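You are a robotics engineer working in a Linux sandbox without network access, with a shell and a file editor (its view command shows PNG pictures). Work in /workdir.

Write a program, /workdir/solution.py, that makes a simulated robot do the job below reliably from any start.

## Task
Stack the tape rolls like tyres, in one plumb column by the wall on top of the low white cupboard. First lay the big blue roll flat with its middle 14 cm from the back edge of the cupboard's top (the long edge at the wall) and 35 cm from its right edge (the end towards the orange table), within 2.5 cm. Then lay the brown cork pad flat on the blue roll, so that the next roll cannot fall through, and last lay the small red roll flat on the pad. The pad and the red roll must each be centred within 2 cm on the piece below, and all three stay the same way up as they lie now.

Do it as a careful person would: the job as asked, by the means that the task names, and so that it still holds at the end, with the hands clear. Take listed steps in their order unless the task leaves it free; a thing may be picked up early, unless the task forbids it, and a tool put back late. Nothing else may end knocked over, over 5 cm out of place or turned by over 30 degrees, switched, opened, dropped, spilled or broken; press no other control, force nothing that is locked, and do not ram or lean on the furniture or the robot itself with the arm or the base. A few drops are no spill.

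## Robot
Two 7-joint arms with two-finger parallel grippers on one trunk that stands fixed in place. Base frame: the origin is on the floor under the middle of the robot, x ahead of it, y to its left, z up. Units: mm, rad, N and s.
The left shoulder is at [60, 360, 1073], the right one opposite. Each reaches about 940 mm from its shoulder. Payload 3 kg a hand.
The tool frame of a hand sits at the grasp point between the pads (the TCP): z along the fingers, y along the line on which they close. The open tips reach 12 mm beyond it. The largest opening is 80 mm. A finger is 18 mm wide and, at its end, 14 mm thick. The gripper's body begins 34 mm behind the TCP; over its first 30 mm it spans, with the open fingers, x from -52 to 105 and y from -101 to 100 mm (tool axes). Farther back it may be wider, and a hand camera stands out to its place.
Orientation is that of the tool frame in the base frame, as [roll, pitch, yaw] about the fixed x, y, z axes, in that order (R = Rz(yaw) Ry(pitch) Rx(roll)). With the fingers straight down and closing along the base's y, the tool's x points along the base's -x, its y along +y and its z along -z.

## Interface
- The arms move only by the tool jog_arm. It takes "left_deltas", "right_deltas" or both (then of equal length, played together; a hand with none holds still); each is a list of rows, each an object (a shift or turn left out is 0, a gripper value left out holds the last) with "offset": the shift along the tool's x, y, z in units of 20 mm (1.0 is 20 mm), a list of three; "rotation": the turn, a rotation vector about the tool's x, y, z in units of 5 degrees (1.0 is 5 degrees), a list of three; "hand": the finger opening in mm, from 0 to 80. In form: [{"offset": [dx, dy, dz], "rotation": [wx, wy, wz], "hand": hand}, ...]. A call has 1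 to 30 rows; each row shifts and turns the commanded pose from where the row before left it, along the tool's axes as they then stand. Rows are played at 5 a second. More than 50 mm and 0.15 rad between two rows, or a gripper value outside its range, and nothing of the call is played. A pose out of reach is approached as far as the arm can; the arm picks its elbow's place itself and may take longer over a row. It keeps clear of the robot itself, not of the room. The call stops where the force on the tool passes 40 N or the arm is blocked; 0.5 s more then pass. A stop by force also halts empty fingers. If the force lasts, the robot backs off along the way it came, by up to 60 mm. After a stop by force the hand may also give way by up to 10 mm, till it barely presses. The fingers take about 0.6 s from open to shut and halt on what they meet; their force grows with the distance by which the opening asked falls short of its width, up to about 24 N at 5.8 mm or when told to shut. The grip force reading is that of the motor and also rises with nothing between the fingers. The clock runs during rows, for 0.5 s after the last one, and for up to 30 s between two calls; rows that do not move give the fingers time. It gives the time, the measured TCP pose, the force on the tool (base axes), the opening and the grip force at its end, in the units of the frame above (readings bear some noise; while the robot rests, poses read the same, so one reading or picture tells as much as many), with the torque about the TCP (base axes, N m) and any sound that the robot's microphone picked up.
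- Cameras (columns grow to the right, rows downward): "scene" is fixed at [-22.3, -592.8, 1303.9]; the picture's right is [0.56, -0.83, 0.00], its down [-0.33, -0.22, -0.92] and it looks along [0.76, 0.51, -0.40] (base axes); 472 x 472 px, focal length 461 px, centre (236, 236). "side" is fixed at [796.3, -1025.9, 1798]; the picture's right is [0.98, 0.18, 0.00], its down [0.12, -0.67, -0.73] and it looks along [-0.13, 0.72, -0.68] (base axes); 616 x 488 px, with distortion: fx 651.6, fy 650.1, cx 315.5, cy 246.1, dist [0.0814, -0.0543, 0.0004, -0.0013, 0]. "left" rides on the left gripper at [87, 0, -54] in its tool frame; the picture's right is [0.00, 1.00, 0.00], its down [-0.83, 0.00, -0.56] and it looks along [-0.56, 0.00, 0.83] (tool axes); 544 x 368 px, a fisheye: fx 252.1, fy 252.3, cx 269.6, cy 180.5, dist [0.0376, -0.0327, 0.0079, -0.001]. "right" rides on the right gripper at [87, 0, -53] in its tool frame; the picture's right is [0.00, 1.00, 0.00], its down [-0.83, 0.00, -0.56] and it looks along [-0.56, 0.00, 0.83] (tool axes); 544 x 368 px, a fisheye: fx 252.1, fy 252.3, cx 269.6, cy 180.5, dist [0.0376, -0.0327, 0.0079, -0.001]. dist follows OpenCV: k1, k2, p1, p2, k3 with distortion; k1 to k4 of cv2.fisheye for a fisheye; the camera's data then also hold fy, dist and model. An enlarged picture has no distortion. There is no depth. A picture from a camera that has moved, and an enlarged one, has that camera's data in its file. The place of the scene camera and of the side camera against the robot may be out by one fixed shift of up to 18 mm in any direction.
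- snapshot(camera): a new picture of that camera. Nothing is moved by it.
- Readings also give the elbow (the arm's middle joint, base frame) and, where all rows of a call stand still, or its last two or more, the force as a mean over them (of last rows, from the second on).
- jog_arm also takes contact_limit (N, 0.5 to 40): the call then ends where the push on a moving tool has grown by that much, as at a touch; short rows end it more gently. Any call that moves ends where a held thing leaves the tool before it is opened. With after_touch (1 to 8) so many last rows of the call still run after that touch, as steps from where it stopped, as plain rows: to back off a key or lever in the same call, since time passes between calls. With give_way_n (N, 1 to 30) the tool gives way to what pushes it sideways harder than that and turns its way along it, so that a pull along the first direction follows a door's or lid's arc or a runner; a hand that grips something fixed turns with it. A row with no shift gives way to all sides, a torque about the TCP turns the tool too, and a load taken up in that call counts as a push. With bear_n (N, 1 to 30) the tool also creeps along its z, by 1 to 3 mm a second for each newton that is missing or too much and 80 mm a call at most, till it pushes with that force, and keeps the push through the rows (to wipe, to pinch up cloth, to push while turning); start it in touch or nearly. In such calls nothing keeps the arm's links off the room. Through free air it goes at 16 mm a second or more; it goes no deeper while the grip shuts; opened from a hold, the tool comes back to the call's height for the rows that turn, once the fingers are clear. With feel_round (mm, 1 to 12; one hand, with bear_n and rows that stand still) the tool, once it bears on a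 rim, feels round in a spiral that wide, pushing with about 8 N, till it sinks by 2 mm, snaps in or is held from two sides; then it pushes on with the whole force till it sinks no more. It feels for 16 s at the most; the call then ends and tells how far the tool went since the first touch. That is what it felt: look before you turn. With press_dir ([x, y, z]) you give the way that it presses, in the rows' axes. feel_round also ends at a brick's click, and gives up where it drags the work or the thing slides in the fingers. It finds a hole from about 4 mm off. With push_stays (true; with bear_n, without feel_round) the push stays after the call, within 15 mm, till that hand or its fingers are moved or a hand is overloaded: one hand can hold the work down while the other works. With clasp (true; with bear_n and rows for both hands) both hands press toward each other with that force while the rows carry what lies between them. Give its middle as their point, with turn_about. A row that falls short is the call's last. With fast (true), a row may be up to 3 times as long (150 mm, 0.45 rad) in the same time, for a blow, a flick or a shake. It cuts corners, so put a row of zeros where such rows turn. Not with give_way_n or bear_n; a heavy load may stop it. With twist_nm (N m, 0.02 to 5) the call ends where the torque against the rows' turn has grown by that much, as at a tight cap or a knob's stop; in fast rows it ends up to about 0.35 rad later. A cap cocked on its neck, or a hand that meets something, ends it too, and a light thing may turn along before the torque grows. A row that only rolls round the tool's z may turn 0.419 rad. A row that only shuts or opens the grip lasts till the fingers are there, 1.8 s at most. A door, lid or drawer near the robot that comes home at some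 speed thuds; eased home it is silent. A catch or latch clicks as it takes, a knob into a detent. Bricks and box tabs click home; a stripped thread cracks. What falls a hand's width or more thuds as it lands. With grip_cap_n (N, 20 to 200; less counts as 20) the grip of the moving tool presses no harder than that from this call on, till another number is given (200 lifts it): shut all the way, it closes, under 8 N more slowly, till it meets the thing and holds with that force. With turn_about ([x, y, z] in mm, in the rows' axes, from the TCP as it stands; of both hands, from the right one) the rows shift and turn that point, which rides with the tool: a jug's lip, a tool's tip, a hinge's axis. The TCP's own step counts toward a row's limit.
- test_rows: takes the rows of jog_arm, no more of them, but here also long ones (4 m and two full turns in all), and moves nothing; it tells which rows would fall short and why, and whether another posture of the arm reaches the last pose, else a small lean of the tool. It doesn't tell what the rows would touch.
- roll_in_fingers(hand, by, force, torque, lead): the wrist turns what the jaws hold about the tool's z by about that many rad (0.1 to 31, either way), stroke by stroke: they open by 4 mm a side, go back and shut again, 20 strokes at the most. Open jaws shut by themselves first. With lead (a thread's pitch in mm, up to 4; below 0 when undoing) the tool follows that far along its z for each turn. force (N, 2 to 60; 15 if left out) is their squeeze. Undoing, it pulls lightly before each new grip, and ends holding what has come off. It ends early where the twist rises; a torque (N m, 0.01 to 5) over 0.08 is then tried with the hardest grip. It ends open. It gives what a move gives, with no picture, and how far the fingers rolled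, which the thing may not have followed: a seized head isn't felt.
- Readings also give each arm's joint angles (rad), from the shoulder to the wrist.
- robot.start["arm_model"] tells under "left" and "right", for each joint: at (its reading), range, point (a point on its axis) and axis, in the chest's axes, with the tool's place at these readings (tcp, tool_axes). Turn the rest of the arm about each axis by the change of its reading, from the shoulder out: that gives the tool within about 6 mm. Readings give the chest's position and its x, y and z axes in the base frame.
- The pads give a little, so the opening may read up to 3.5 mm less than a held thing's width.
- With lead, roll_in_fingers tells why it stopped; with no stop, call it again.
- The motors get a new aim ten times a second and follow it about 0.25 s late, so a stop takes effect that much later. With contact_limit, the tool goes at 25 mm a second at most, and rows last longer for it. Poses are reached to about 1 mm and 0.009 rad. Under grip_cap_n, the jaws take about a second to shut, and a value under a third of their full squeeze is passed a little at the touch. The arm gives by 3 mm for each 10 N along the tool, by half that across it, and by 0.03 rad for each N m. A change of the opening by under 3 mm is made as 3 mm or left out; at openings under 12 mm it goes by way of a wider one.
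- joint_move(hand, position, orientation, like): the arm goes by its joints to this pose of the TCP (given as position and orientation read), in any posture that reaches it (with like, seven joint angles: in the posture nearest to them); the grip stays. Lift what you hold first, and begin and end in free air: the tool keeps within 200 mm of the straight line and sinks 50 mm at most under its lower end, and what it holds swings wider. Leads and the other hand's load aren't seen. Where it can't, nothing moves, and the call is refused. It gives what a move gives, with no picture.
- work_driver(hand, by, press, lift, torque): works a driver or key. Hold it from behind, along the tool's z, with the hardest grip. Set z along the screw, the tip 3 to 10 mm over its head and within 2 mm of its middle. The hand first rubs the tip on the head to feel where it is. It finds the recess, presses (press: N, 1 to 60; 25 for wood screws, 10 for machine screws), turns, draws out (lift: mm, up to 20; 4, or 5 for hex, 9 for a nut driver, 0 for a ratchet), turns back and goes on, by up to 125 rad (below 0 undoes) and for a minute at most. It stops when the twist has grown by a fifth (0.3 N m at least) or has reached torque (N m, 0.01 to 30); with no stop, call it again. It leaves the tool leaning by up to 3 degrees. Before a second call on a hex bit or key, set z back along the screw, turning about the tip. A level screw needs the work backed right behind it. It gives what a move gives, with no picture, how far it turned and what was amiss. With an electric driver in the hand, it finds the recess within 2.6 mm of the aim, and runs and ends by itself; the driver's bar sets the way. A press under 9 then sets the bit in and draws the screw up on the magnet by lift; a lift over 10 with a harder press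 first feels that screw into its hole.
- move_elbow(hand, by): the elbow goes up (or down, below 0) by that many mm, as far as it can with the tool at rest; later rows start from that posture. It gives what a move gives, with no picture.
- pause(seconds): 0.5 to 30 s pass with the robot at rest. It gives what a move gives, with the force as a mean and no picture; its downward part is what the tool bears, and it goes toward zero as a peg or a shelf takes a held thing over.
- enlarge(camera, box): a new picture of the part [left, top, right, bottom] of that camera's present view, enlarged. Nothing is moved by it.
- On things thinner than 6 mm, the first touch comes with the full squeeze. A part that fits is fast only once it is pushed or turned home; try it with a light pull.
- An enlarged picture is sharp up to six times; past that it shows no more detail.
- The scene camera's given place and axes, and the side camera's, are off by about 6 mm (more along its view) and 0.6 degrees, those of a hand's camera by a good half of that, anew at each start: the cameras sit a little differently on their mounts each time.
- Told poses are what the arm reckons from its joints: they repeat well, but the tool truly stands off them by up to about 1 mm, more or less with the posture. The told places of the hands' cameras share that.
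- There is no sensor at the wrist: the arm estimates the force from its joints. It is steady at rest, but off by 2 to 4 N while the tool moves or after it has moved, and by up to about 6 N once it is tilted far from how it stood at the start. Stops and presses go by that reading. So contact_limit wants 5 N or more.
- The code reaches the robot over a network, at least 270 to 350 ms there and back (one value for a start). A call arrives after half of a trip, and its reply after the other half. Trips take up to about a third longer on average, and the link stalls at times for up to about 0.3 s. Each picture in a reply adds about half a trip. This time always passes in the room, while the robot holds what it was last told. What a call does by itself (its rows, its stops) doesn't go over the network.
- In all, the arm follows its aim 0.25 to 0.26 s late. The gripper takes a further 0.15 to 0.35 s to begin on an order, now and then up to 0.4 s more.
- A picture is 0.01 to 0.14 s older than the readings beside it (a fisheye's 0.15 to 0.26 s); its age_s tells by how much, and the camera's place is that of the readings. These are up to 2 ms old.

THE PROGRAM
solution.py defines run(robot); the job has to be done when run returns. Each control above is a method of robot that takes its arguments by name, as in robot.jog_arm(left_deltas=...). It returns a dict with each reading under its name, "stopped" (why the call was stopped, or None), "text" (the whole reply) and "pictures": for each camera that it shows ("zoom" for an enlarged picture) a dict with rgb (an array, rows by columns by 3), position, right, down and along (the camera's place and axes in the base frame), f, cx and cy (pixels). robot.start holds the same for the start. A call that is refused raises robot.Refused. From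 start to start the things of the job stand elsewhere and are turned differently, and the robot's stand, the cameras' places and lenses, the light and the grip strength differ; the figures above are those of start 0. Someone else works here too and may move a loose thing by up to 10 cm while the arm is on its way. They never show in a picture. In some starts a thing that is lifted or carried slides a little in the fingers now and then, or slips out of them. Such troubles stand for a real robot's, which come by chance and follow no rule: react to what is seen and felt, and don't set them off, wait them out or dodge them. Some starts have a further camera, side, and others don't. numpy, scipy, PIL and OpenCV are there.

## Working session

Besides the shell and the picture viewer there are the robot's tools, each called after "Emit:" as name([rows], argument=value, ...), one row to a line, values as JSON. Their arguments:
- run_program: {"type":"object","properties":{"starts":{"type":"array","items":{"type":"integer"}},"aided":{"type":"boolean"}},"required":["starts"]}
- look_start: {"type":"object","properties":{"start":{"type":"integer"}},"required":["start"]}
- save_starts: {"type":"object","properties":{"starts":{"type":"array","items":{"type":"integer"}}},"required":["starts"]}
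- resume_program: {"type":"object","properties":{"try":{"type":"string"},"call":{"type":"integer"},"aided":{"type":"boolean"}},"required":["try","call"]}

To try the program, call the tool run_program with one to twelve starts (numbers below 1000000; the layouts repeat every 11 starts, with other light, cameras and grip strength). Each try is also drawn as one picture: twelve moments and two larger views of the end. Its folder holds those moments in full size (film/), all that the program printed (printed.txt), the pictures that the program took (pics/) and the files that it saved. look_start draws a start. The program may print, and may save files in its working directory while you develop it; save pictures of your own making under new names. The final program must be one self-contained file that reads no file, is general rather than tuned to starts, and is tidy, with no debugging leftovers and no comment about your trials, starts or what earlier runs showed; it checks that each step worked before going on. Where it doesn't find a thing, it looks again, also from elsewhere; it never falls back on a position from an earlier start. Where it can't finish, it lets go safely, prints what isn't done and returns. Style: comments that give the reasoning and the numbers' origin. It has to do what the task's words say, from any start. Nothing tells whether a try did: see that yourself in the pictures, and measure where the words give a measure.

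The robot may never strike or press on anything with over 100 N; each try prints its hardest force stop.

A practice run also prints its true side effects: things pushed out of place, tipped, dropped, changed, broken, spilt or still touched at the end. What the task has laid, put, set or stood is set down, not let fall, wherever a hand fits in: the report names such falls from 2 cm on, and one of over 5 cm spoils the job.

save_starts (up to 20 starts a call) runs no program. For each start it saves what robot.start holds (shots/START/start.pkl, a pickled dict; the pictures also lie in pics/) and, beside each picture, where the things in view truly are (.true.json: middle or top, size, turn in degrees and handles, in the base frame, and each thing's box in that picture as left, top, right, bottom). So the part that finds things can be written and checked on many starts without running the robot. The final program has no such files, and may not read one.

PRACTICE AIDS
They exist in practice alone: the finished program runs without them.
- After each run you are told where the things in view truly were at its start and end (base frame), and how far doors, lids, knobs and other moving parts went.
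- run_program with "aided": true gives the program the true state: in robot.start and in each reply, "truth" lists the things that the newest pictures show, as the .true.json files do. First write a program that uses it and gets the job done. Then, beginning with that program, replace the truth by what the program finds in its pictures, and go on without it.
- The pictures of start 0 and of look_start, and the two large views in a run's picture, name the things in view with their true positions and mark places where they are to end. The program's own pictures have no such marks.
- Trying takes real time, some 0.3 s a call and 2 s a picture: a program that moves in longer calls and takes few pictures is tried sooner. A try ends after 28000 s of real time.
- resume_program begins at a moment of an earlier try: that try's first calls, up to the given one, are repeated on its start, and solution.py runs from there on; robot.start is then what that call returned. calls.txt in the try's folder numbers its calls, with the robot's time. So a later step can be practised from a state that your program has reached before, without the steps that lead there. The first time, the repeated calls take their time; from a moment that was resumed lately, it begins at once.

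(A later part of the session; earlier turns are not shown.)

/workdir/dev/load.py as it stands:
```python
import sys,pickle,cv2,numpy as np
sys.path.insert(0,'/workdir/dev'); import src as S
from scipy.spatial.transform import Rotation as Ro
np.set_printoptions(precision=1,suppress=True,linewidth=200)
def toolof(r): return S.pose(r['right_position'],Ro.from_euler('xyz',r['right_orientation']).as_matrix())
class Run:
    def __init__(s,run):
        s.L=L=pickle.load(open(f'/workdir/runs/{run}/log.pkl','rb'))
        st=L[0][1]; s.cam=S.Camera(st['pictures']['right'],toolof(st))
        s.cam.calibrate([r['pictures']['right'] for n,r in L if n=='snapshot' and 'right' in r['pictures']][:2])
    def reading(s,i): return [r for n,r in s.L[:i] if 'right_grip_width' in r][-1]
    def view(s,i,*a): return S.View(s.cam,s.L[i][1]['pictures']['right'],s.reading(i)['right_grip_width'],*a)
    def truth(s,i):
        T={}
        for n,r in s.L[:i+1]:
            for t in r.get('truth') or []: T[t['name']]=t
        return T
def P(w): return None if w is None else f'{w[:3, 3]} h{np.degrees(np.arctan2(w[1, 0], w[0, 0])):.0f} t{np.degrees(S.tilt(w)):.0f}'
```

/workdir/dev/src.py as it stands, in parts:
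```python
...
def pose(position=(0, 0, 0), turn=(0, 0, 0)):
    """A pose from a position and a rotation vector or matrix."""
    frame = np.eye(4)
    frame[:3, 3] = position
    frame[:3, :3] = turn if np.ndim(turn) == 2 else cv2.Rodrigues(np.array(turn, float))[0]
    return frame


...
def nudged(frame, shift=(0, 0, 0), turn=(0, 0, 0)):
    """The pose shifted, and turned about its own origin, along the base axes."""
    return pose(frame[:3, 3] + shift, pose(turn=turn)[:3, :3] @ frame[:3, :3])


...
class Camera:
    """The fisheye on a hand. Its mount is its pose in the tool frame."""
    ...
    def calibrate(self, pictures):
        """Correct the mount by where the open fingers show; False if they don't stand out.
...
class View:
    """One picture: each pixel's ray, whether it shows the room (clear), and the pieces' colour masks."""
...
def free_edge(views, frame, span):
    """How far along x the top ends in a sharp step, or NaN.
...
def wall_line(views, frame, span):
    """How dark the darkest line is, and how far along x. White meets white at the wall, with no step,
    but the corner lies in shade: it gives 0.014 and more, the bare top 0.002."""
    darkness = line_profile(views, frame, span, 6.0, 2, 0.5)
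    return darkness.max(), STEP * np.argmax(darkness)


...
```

```bash
cd /workdir; python3 - <<'E'
import sys,glob; sys.path.insert(0,'dev')
from load import *
ims=[]
for run in ('019_start57','019_start59'):
    r=Run(run); li=[i for i,(n,x) in enumerate(r.L) if n=='snapshot' and 'left' in x['pictures']]; i=li[0]
    T=r.truth(i); mid=np.mean([T[n]['centre'][:2] for n in ('masking tape','cork pad','insulating tape')],axis=0); c=T['cupboard top']['top']
    p=r.L[i][1]['pictures']['left']; rd=r.reading(i); lc=S.Camera(p,S.pose(rd['left_position'],Ro.from_euler('xyz',rd['left_orientation']).as_matrix())); ok=lc.calibrate([p]); V=[S.View(lc,p,80)]
    fr=S.pose((*mid,800)); d,b=S.wall_line(V,fr,(-250,250))
    print(run,ok,round(d,4),'back',b+mid[0]-c[0],'left',S.free_edge(V,S.nudged(fr,turn=np.pi/2*S.UP),(20-b,330-b))+mid[1]-c[1],'right',S.free_edge(V,S.nudged(fr,turn=-np.pi/2*S.UP),(b-330,b-20))-mid[1]+c[1],'front',S.free_edge(V,S.nudged(fr,turn=np.pi*S.UP),(-250,200))-mid[0]+c[0])
    ims.append(p['rgb'])
cv2.imwrite('/tmp/a.png',cv2.cvtColor(np.hstack(ims),cv2.COLOR_RGB2BGR))
E
```

```text
019_start57 False 0.0153 back 209.33333333333337 left 401.0 right nan front 196.66666666666663
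019_start59 True 0.0167 back 197.33333333333326 left 402.33333333333337 right 333.66666666666663 front 196.66666666666669
```

View /tmp/a.png

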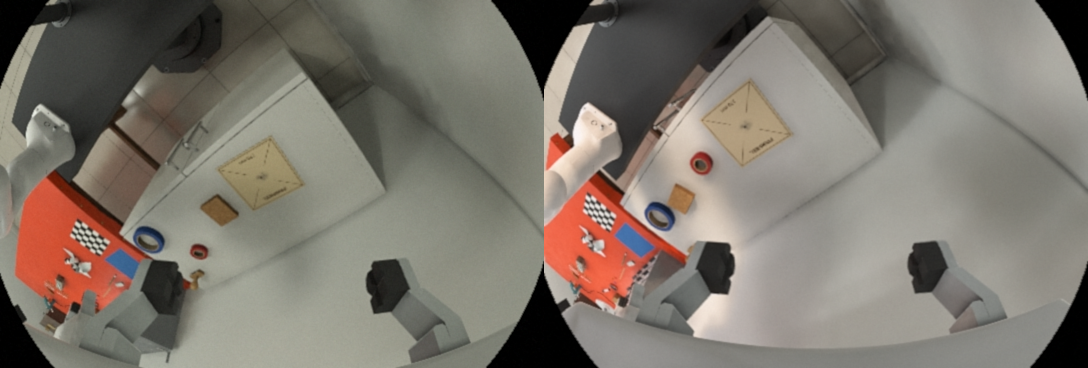

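```bash
cd /workdir; ls dev; cat dev/build.sh; cat dev/src.py | sed -n 1,420p
```

```text
aided_base.py
brief.py
build.sh
data.py
fing.png
load.py
m.png
m2.png
m3.png
m_bright.py
m_left.png
m_right.png
m_scene.png
mask_show.py
mlog.py
mont.py
mount.py
mounts.pkl
mpics.py
src.py
src_v1.py
src_v2.py
summ.py
t_by.py
t_col.py
t_end.py
t_fing.py
t_fing2.py
t_fit.py
t_held.py
t_loc.py
t_mask.py
t_mount.py
t_mount2.py
t_off.py
t_plan.py
t_rect.py
t_stack.py
t_stress.py
t_top.py
tail.py
vis.py
x_cam.py
x_drag.py
x_drop.py
x_fall.py
x_slide.py
x_spots.py
x_toponly.py
#!/bin/sh
cd /workdir; cat dev/src.py dev/tail.py $@ > solution.py
"""Stack the blue roll, the cork pad and the red roll in one column on the white cupboard.

The right arm does the work, guided by its hand camera; the left arm is drawn back out of the way.
The program goes round one loop: look at the cupboard's top, work out the next step from where the
pieces lie now, do that step. A piece that slipped or was moved is thus simply found and taken again.

Lengths are in mm, angles in rad; a pose is a 4 x 4 matrix in the base frame.
"""
import collections
import contextlib
import itertools

import cv2
import numpy as np
from scipy import ndimage
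from scipy.optimize import least_squares
from scipy.spatial.transform import Rotation

# From the task: the column's middle, measured from the back and the right edge of the top.
FROM_BACK, FROM_RIGHT = 140.0, 350.0
# The task allows 25 mm for the blue roll and 20 mm above it; the edges are measured to 7 mm and the
# pieces to 3. A piece that is already covered may be off by half as much again before it is redone.
PLACE_TOLERANCE, CENTRE_TOLERANCE = 11.0, 9.0
MOST_STEPS = 16  # three are needed; the others are for slips and for pieces in the way


class GiveUp(Exception):
    """The job can't be taken further; the text says why."""


# ---------------------------------------------------------------------------------------- geometry

UP = np.array([0.0, 0.0, 1.0])


def unit(vectors):
    return vectors / np.linalg.norm(vectors, axis=-1, keepdims=True)


def pose(position=(0, 0, 0), turn=(0, 0, 0)):
    """A pose from a position and a rotation vector or matrix."""
    frame = np.eye(4)
    frame[:3, 3] = position
    frame[:3, :3] = turn if np.ndim(turn) == 2 else cv2.Rodrigues(np.array(turn, float))[0]
    return frame


def apply(frame, points):
    return points @ frame[:3, :3].T + frame[:3, 3]


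def within(frame, points):
    """The points in the frame's own coordinates."""
    return (points - frame[:3, 3]) @ frame[:3, :3]


def nudged(frame, shift=(0, 0, 0), turn=(0, 0, 0)):
    """The pose shifted, and turned about its own origin, along the base axes."""
    return pose(frame[:3, 3] + shift, pose(turn=turn)[:3, :3] @ frame[:3, :3])


def difference(start, end):
    """The shift and turn that nudge one pose into the other."""
    return end[:3, 3] - start[:3, 3], Rotation.from_matrix(end[:3, :3] @ start[:3, :3].T).as_rotvec()


def near(one, other, distance, angle):
    shift, turn = difference(one, other)
    return np.linalg.norm(shift) < distance and np.linalg.norm(turn) < angle


def line(corners, step):
    """Poses at most one step, and 0.11 rad, apart along straight legs; without the first corner."""
    poses = []
    for start, end in zip(corners, corners[1:]):
        shift, turn = difference(start, end)
        count = int(np.ceil(max(np.linalg.norm(shift) / step, np.linalg.norm(turn) / 0.11) - 1e-6))
        poses += [nudged(start, shift * k / count, turn * k / count) for k in range(1, count + 1)]
    return poses


def tilt(frame):
    return np.arccos(np.clip(frame[2, 2], -1, 1))


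def levelled(frame):
    """The pose after the least turn that makes its z axis plumb."""
    axis = np.cross(frame[:3, 2], UP)
    return nudged(frame, turn=axis * tilt(frame) / max(np.linalg.norm(axis), 1e-9))


def apart(one, other):
    """The distance of two points as seen from above."""
    return np.linalg.norm((one - other)[..., :2], axis=-1)


def circle(radius, z, count=48):
    angles = np.arange(count) * 2 * np.pi / count
    return np.column_stack([radius * np.cos(angles), radius * np.sin(angles), np.full(count, z)])


def lattice(xs, ys, zs):
    return np.array(list(itertools.product(xs, ys, zs)), float)


def plane(frame, xs, ys):
    """A grid of points in the frame's xy plane, indexed [x, y]."""
    return apply(frame, np.dstack([*np.meshgrid(xs, ys, indexing="ij"), np.zeros((len(xs), len(ys)))]))


# ---------------------------------------------------------------------------------------- the hand

SHOULDER = np.array([60.0, -360.0, 1073.0])  # the right one
FULL_OPENING = 80.0
TIP_ROOM = 5.0  # between the fingertips and what a piece lies on; heights are measured to 2 mm
HEADINGS = np.radians(np.arange(0, 360, 15))  # the turns of the hand that are tried


def hand_pose(position, heading=0.0, lean=0.0):
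    """Fingers down and camera towards the robot, then leant about the closing line, then turned."""
    return pose(position, Rotation.from_euler("yz", (np.pi + lean, heading)).as_matrix())


def tip_depth(lean):
    """How far the fingertips (12 mm past the TCP, 18 mm wide) reach below the TCP."""
    return 12 * np.cos(lean) + 9 * abs(np.sin(lean))


def hand_boxes(opening):
    """The hand as boxes (low corner, high corner) in the tool frame, by the robot's description."""
    y = opening / 2
    finger = np.array([[(-9, y, -14), (9, y + 14, 12)], [(-12, y, -34), (12, y + 30, -14)]])
    body, camera = [(-52, -101, -110), (45, 101, -34)], [(45, -30, -110), (105, 30, -34)]
    wrist = [(-62, -62, -300), (62, 62, -110)]
    return np.array([*finger, *np.sort(finger * (1, -1, 1), axis=1), body, camera, wrist], float)


def hand_corners(tool, opening=FULL_OPENING):
    return apply(tool, np.vstack([lattice(*box.T) for box in hand_boxes(opening)]))


def hand_clearance(tool, opening, points):
    boxes, points = hand_boxes(opening)[:, :, None], within(tool, points)
    outside = np.maximum(np.maximum(boxes[:, 0] - points, points - boxes[:, 1]), 0)
    return np.linalg.norm(outside, axis=2).min(initial=np.inf)


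def strain(tool):
    """A cost for poses near the limits of the arm; infinite for those surely beyond them.

    At the height of a cupboard the wrist, 210 mm behind the TCP, can be 285 to 800 mm from the
    shoulder, and the last joint is mid-range when the camera side points at the shoulder."""
    out = (apply(tool, -210 * UP) - SHOULDER)[:2]
    radius = np.linalg.norm(out)
    twist = np.arccos(np.clip(unit(-tool[:2, 0]) @ out / radius, -1, 1))
    if not 270 < radius < 830 or twist > 2.0:
        return np.inf
    return max(315 - radius, radius - 770, 0) / 15 + twist ** 2 / 2


# -------------------------------------------------------------------------------------- the pieces


class Piece:
    """One of the three things to stack. Its frame sits in its middle, with z up.

    hues, saturation: its colour against a white top, in degrees and 0 to 1;
    edge_bias: by how many pixels that colour ends short of the true outline;
    core: for a roll, the radius at which the coloured tape starts on its cardboard core;
    opening: of the fingers as they go round it; width: what the fingers read when they hold it."""

    def __init__(self, name, size, hues, saturation, edge_bias, opening, width, core=0.0):
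        self.name, self.hues, self.saturation, self.edge_bias = name, hues, saturation, edge_bias
        self.opening, self.width, self.core = opening, width, core
        self.half = x, y, z = np.array(size) / 2
        self.height = 2 * z
        # corners span the convex outline; skin covers the surface closely enough to stop a finger.
        if core:
            self.radius, self.wall = x, (x + core - 3) / 2  # the cardboard is 3 mm thick
            self.corners = np.vstack([circle(x, z), circle(x, -z)])
            self.skin = np.vstack([self.corners, circle(x, 0), circle(core - 3, z), circle((x + core) / 2, z)])
        else:
            self.radius = np.hypot(x, y)
            self.corners = np.vstack([lattice((a - x, x - a), (b - y, y - b), (c - z, z - c))
                                      for a, b, c in 1.5 * (1 - np.eye(3))])  # the edges are bevelled
            self.skin = lattice(np.linspace(-x, x, 12), np.linspace(-y, y, 10), (-z, z))

    def clearance(self, where, points):
        """From the piece to the nearest of the points; below 0 by as much as one lies inside it."""
        points = np.abs(within(where, points))
        if self.core:
            points[:, 0], points[:, 1] = np.hypot(points[:, 0], points[:, 1]), 0
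        beyond = points - self.half
        return np.min(np.linalg.norm(np.maximum(beyond, 0), axis=1) + np.minimum(beyond.max(1), 0), initial=np.inf)

    def foot(self, where):
        return apply(where, self.corners)[:, 2].min()

    def crown(self, where):
        return apply(where, self.corners)[:, 2].max()

    def grips(self):
        """(cost, hand pose in the piece's frame) for the ways to take it; plumb, deep and central is best."""
        if not self.core:  # across its short side, which alone fits the hand
            spots = [(abs(x) / 8, x, 0, heading) for x in (0, -10, 10, -20, 20) for heading in (0, np.pi)]
        elif 2 * self.radius < FULL_OPENING:  # round the outside
            spots = [(0, 0, 0, heading) for heading in HEADINGS]
        else:  # by its wall, one finger in the hole
            spots = [(0, -r * np.sin(heading), r * np.cos(heading), heading)
                     for heading in HEADINGS for r in (self.wall, -self.wall)]
        for (cost, x, y, heading), lean, rise in itertools.product(spots, (0, -0.2, 0.2, -0.4, 0.4), (0, 4)):
            z = TIP_ROOM + rise + tip_depth(lean) - self.half[2]
            yield cost + 6 * abs(lean) + rise, hand_pose((x, y, z), heading, lean)

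    def presses(self):
        """The same for the ways to set the shut fingertips on its top face."""
        spots = circle(self.wall, 0, 8) if self.core else lattice((0, -37, 37), (0, -27, 27), [0])
        for (x, y, _), heading, lean in itertools.product(spots, HEADINGS, (0, -0.25, 0.25, -0.5, 0.5)):
            yield np.hypot(x, y) / 10 + 6 * abs(lean), hand_pose((x, y, self.half[2] + tip_depth(lean)), heading, lean)


# Sizes, colours and widths are measured on the things themselves.
BLUE = Piece("blue roll", (112, 112, 25), (200, 250), 0.27, 0.6, opening=44, width=17.5, core=41.4)
PAD = Piece("cork pad", (90, 70, 18), (17, 42), 0.34, 1.4, opening=80, width=69.5)
RED = Piece("red roll", (62, 62, 19), (-30, 14), 0.27, 0.5, opening=80, width=61.0, core=20.1)
PIECES = (BLUE, PAD, RED)  # from the bottom of the column up


# ---------------------------------------------------------------------------------------- pictures

CUT_OFF = 245  # of 255: from here on, grain and blur hide that a colour channel is full


def told_place(picture):
    return pose(picture["position"], np.column_stack([picture["right"], picture["down"], picture["along"]]))


class Camera:
    """The fisheye on a hand. Its mount is its pose in the tool frame."""

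    # The middles of the black pads of the open fingers, as the camera sees them, in the tool frame.
    MARKS = np.array([(-1.6, -45.65, 4.1), (-1.6, 45.65, 4.1)])

    def __init__(self, picture, tool):
        self.told_mount = self.mount = np.linalg.inv(tool) @ told_place(picture)
        self.focal = np.array([picture["f"], picture["fy"]])
        self.centre = np.array([picture["cx"], picture["cy"]])
        self.terms = np.append(picture["dist"][::-1], 1.0)
        rows, columns = picture["rgb"].shape[:2]
        spots = (np.dstack(np.meshgrid(np.arange(columns), np.arange(rows))) - self.centre) / self.focal
        radius = np.linalg.norm(spots, axis=2) + 1e-9
        table = np.linspace(0, 1.4, 1400)
        angle = np.interp(radius, self.bend(table), table)
        self.rays = np.dstack([spots * (np.sin(angle) / radius)[..., None], np.cos(angle)])

    def bend(self, angle):
        return angle * np.polyval(self.terms, angle ** 2)

    def pixels(self, place, points):
        points = within(place, points)
        radius = np.hypot(points[..., 0], points[..., 1]) + 1e-9
        angle = np.minimum(np.arctan2(radius, points[..., 2]), 1.4)
        return points[..., :2] * (self.bend(angle) / radius)[..., None] * self.focal + self.centre

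    def calibrate(self, pictures):
        """Correct the mount by where the open fingers show; False if they don't stand out.

        The told mount is off by some 3 mm and 0.004 rad an axis, and the pad leaves only 5 mm a side.
        The fingers stay put while the room moves, so the lightest of all pictures sets them off best."""
        greys = [cv2.GaussianBlur(picture["rgb"].max(2).astype(np.float32), (0, 0), 1) for picture in pictures]
        lightest = np.max([grey / np.median(grey[100:330, 150:400]) for grey in greys], axis=0)
        marks, areas = [], []
        for x, y in self.pixels(self.told_mount, self.MARKS).astype(int) - 50:
            window = lightest[y:y + 100, x:x + 100]
            dark = ndimage.binary_opening(window < np.percentile(window, (6, 60)).mean(), np.ones((7, 7)))
            count, _, stats, middles = cv2.connectedComponentsWithStats(dark.astype(np.uint8))
            if count < 2:
                return False
            largest = 1 + np.argmax(stats[1:, cv2.CC_STAT_AREA])
            marks.append(middles[largest] + (x, y))
            areas.append(stats[largest, cv2.CC_STAT_AREA])
        if min(areas) < 1000 or max(areas) > 1.08 * min(areas):  # clean pads are alike, near 1550 pixels
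            return False

        def mount(change):
            return nudged(self.told_mount, 3.0 * change[:3], 0.004 * change[3:])

        def misses(change):  # the marks are good to half a pixel
            return np.append((self.pixels(mount(change), self.MARKS) - marks) / 0.5, change)

        self.mount = mount(least_squares(misses, np.zeros(6)).x)
        return True


class View:
    """One picture: each pixel's ray, whether it shows the room (clear), and the pieces' colour masks."""

    def __init__(self, camera, picture, opening):
        tool = told_place(picture) @ np.linalg.inv(camera.told_mount)
        self.camera, self.place = camera, tool @ camera.mount
        self.eye = self.place[:3, 3]
        self.rays = camera.rays @ self.place[:3, :3].T

        # The image circle ends 1.07 rad off the axis; the hand's body fills the rays that run flatter
        # than 1 in 3 across the tool.
        in_tool = camera.rays @ camera.mount[:3, :3].T
        hidden = np.uint8((camera.rays[..., 2] < np.cos(1.07)) | (in_tool[..., 0] < -3 * in_tool[..., 2]))
        hidden[[0, -1]] = hidden[:, [0, -1]] = 1
        for finger in hand_boxes(opening)[:4].reshape(2, 4, 3):
            corners = np.vstack([lattice(*finger[:2].T), lattice(*finger[2:].T)])
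            cv2.fillConvexPoly(hidden, cv2.convexHull(np.int32(self.pixels(apply(tool, corners)))), 1)
        self.clear = cv2.dilate(hidden, np.ones((9, 9), np.uint8)) == 0

        # The top and the walls are white, so the pale part of the picture tells the colour cast.
        rgb = cv2.GaussianBlur(picture["rgb"].astype(np.float32), (0, 0), 0.7)
        room = rgb[self.clear]
        pale = room[(room.min(1) > 0.62 * room.max(1)) & (room.max(1) >= np.percentile(room.max(1), 40))]
        white = np.median(pale, axis=0) if len(pale) > 500 else room.mean()
        # Overexposure cuts off red first and turns brown yellow. In cork and wood, red is to green
        # as the root of green to blue, which restores it.
        self.overexposed = white.max() > CUT_OFF
        red, green, blue = cv2.split(rgb / white)
        red = np.where(rgb[..., 0] > CUT_OFF, np.maximum(red, green * np.sqrt(green / (blue + 0.01))), red)
        hue, self.saturation, self.value = cv2.split(cv2.cvtColor(cv2.merge([red, green, blue]), cv2.COLOR_RGB2HSV))
        hue = (hue + 60) % 360 - 60
        self.masks, square = {}, np.ones((3, 3))
        for piece in PIECES:
            mask = (hue > piece.hues[0]) & (hue < piece.hues[1]) & (self.saturation > piece.saturation)
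            mask &= self.value > 0.08  # black has no hue to speak of
            self.masks[piece] = ndimage.binary_opening(ndimage.binary_closing(mask, square), square)

    def pixels(self, points):
        return self.camera.pixels(self.place, points)

    def sample(self, image, points):
        """The image's values at a grid of points in the room; NaN where they aren't in sight."""
        spots = self.pixels(points).astype(np.float32)
        image = np.where(self.clear, image, np.nan).astype(np.float32)
        return cv2.remap(image, spots[..., 0], spots[..., 1], cv2.INTER_LINEAR, borderValue=np.nan)

    def outside(self, corners, rays):
        """By how many pixels each ray passes outside the outline of a convex body."""
        towards = unit(corners - self.eye)
        axis = unit(towards.mean(0))
        across = unit(np.cross(axis, self.place[:3, 1]))
        flat = towards @ np.column_stack([across, np.cross(axis, across)]) / (towards @ axis)[:, None]
        ring = towards[cv2.convexHull(flat.astype(np.float32), returnPoints=False)[:, 0]]
        return (rays @ unit(np.cross(np.roll(ring, -1, axis=0), ring)).T).max(-1) * self.camera.focal[0]

    def off_colour(self, piece, where, rays):
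        """The same for the coloured part of a piece, which leaves out a roll's core and hole."""
        off = self.outside(apply(where, piece.corners), rays)
        if piece.core:
            off = np.maximum(off, -self.outside(apply(where, circle(piece.core, piece.half[2])), rays))
        return off

    def around(self, piece, where, margin):
        towards = where[:3, 3] - self.eye
        sine = min((piece.radius + margin) / np.linalg.norm(towards), 0.95)
        return self.clear & (self.rays @ unit(towards) > np.sqrt(1 - sine ** 2))

    def hide(self, piece, where, part=None):
        """Blank out a piece that is found, or a part of it, so that it isn't taken for another's outline."""
        region = self.around(piece, where, 15)
        corners = apply(where, piece.corners if part is None else part)
        self.clear[region] = self.outside(corners, self.rays[region]) > 3.5

    def edge_rays(self, piece, where):
        mask = self.masks[piece]
        rays = self.rays[mask & ~ndimage.binary_erosion(mask) & self.around(piece, where, 25)]
        return rays[::len(rays) // 250 + 1]

    def agreement(self, piece, where):
        """How many pixels (of every fourth) speak for the piece being there, and how many against."""
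        region = self.around(piece, where, 15)
        region[::2] = region[:, ::2] = False
        seen = self.masks[piece][region]
        bare = ~np.any([mask[region] for mask in self.masks.values()], axis=0)
        off = self.off_colour(piece, where, self.rays[region])
        return np.sum(seen & (off < 1)), np.sum(seen & (off >= 1) | bare & (off < -1 - piece.edge_bias))

    def guesses(self, piece, levels):
        """A rough pose for each patch of the piece's colour that is about its size, were it lying at
        one of these heights. Without heights, the patch's apparent size gives its distance."""
        mask = self.masks[piece] & self.clear
        labels, count = ndimage.label(ndimage.binary_dilation(mask, iterations=2))
        for label in range(1, count + 1):
            rays = self.rays[mask & (labels == label)]
            if len(rays) < 60 or rays[:, 2].max() > -0.2:
                continue
            rays = rays[::len(rays) // 400 + 1]
            distance = piece.radius / np.sin(np.arccos((rays @ rays.T).min()) / 2)
            for z in [level + piece.half[2] for level in levels] or [self.eye[2] + rays[:, 2].mean() * distance]:
                spots = self.eye + rays * ((z - self.eye[2]) / rays[:, 2:])
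                middle, (length, width), degrees = cv2.minAreaRect(spots[:, :2].astype(np.float32))
                if 1.0 < max(length, width) / piece.half[0] < 3.6:
                    heading = 0 if piece.core else np.radians(degrees + 90 * (width > length))
                    yield pose((*middle, z), heading * UP)


def fit(piece, views, guess, lean=False, height_spread=30.0):
    """The pose near the guess at which the piece's outline best meets the edges of its colour.

    Gauss-Newton steps; edge points count less the farther off they lie, on a scale that shrinks to a
    pixel. A wide first scale mends a poor guess and a narrow one keeps a good guess from being drawn
    to other things, so both are tried. The spreads say how far the pose may stray from the guess."""
    edges = [(view, view.edge_rays(piece, guess)) for view in views]

    def misses(change):
        where = nudged(guess, change[:3], change[3:])
        return np.concatenate([view.off_colour(piece, where, rays) for view, rays in edges]) + piece.edge_bias

    tilt_spread, turn_spread = 0.5 if lean else 1e-4, 1e-4 if piece.core else 1.0
    prior = np.diag(1 / np.square([50, 50, height_spread, tilt_spread, tilt_spread, turn_spread]))
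    pixels_per_mm = max(view.camera.focal[0] / np.linalg.norm(view.eye - guess[:3, 3]) for view in views)

    def settle(reach):
        change = np.zeros(6)
        for scale in [*np.geomspace(reach * pixels_per_mm, 1.5, 16), 1.5, 1.5]:
            miss = misses(change)
```

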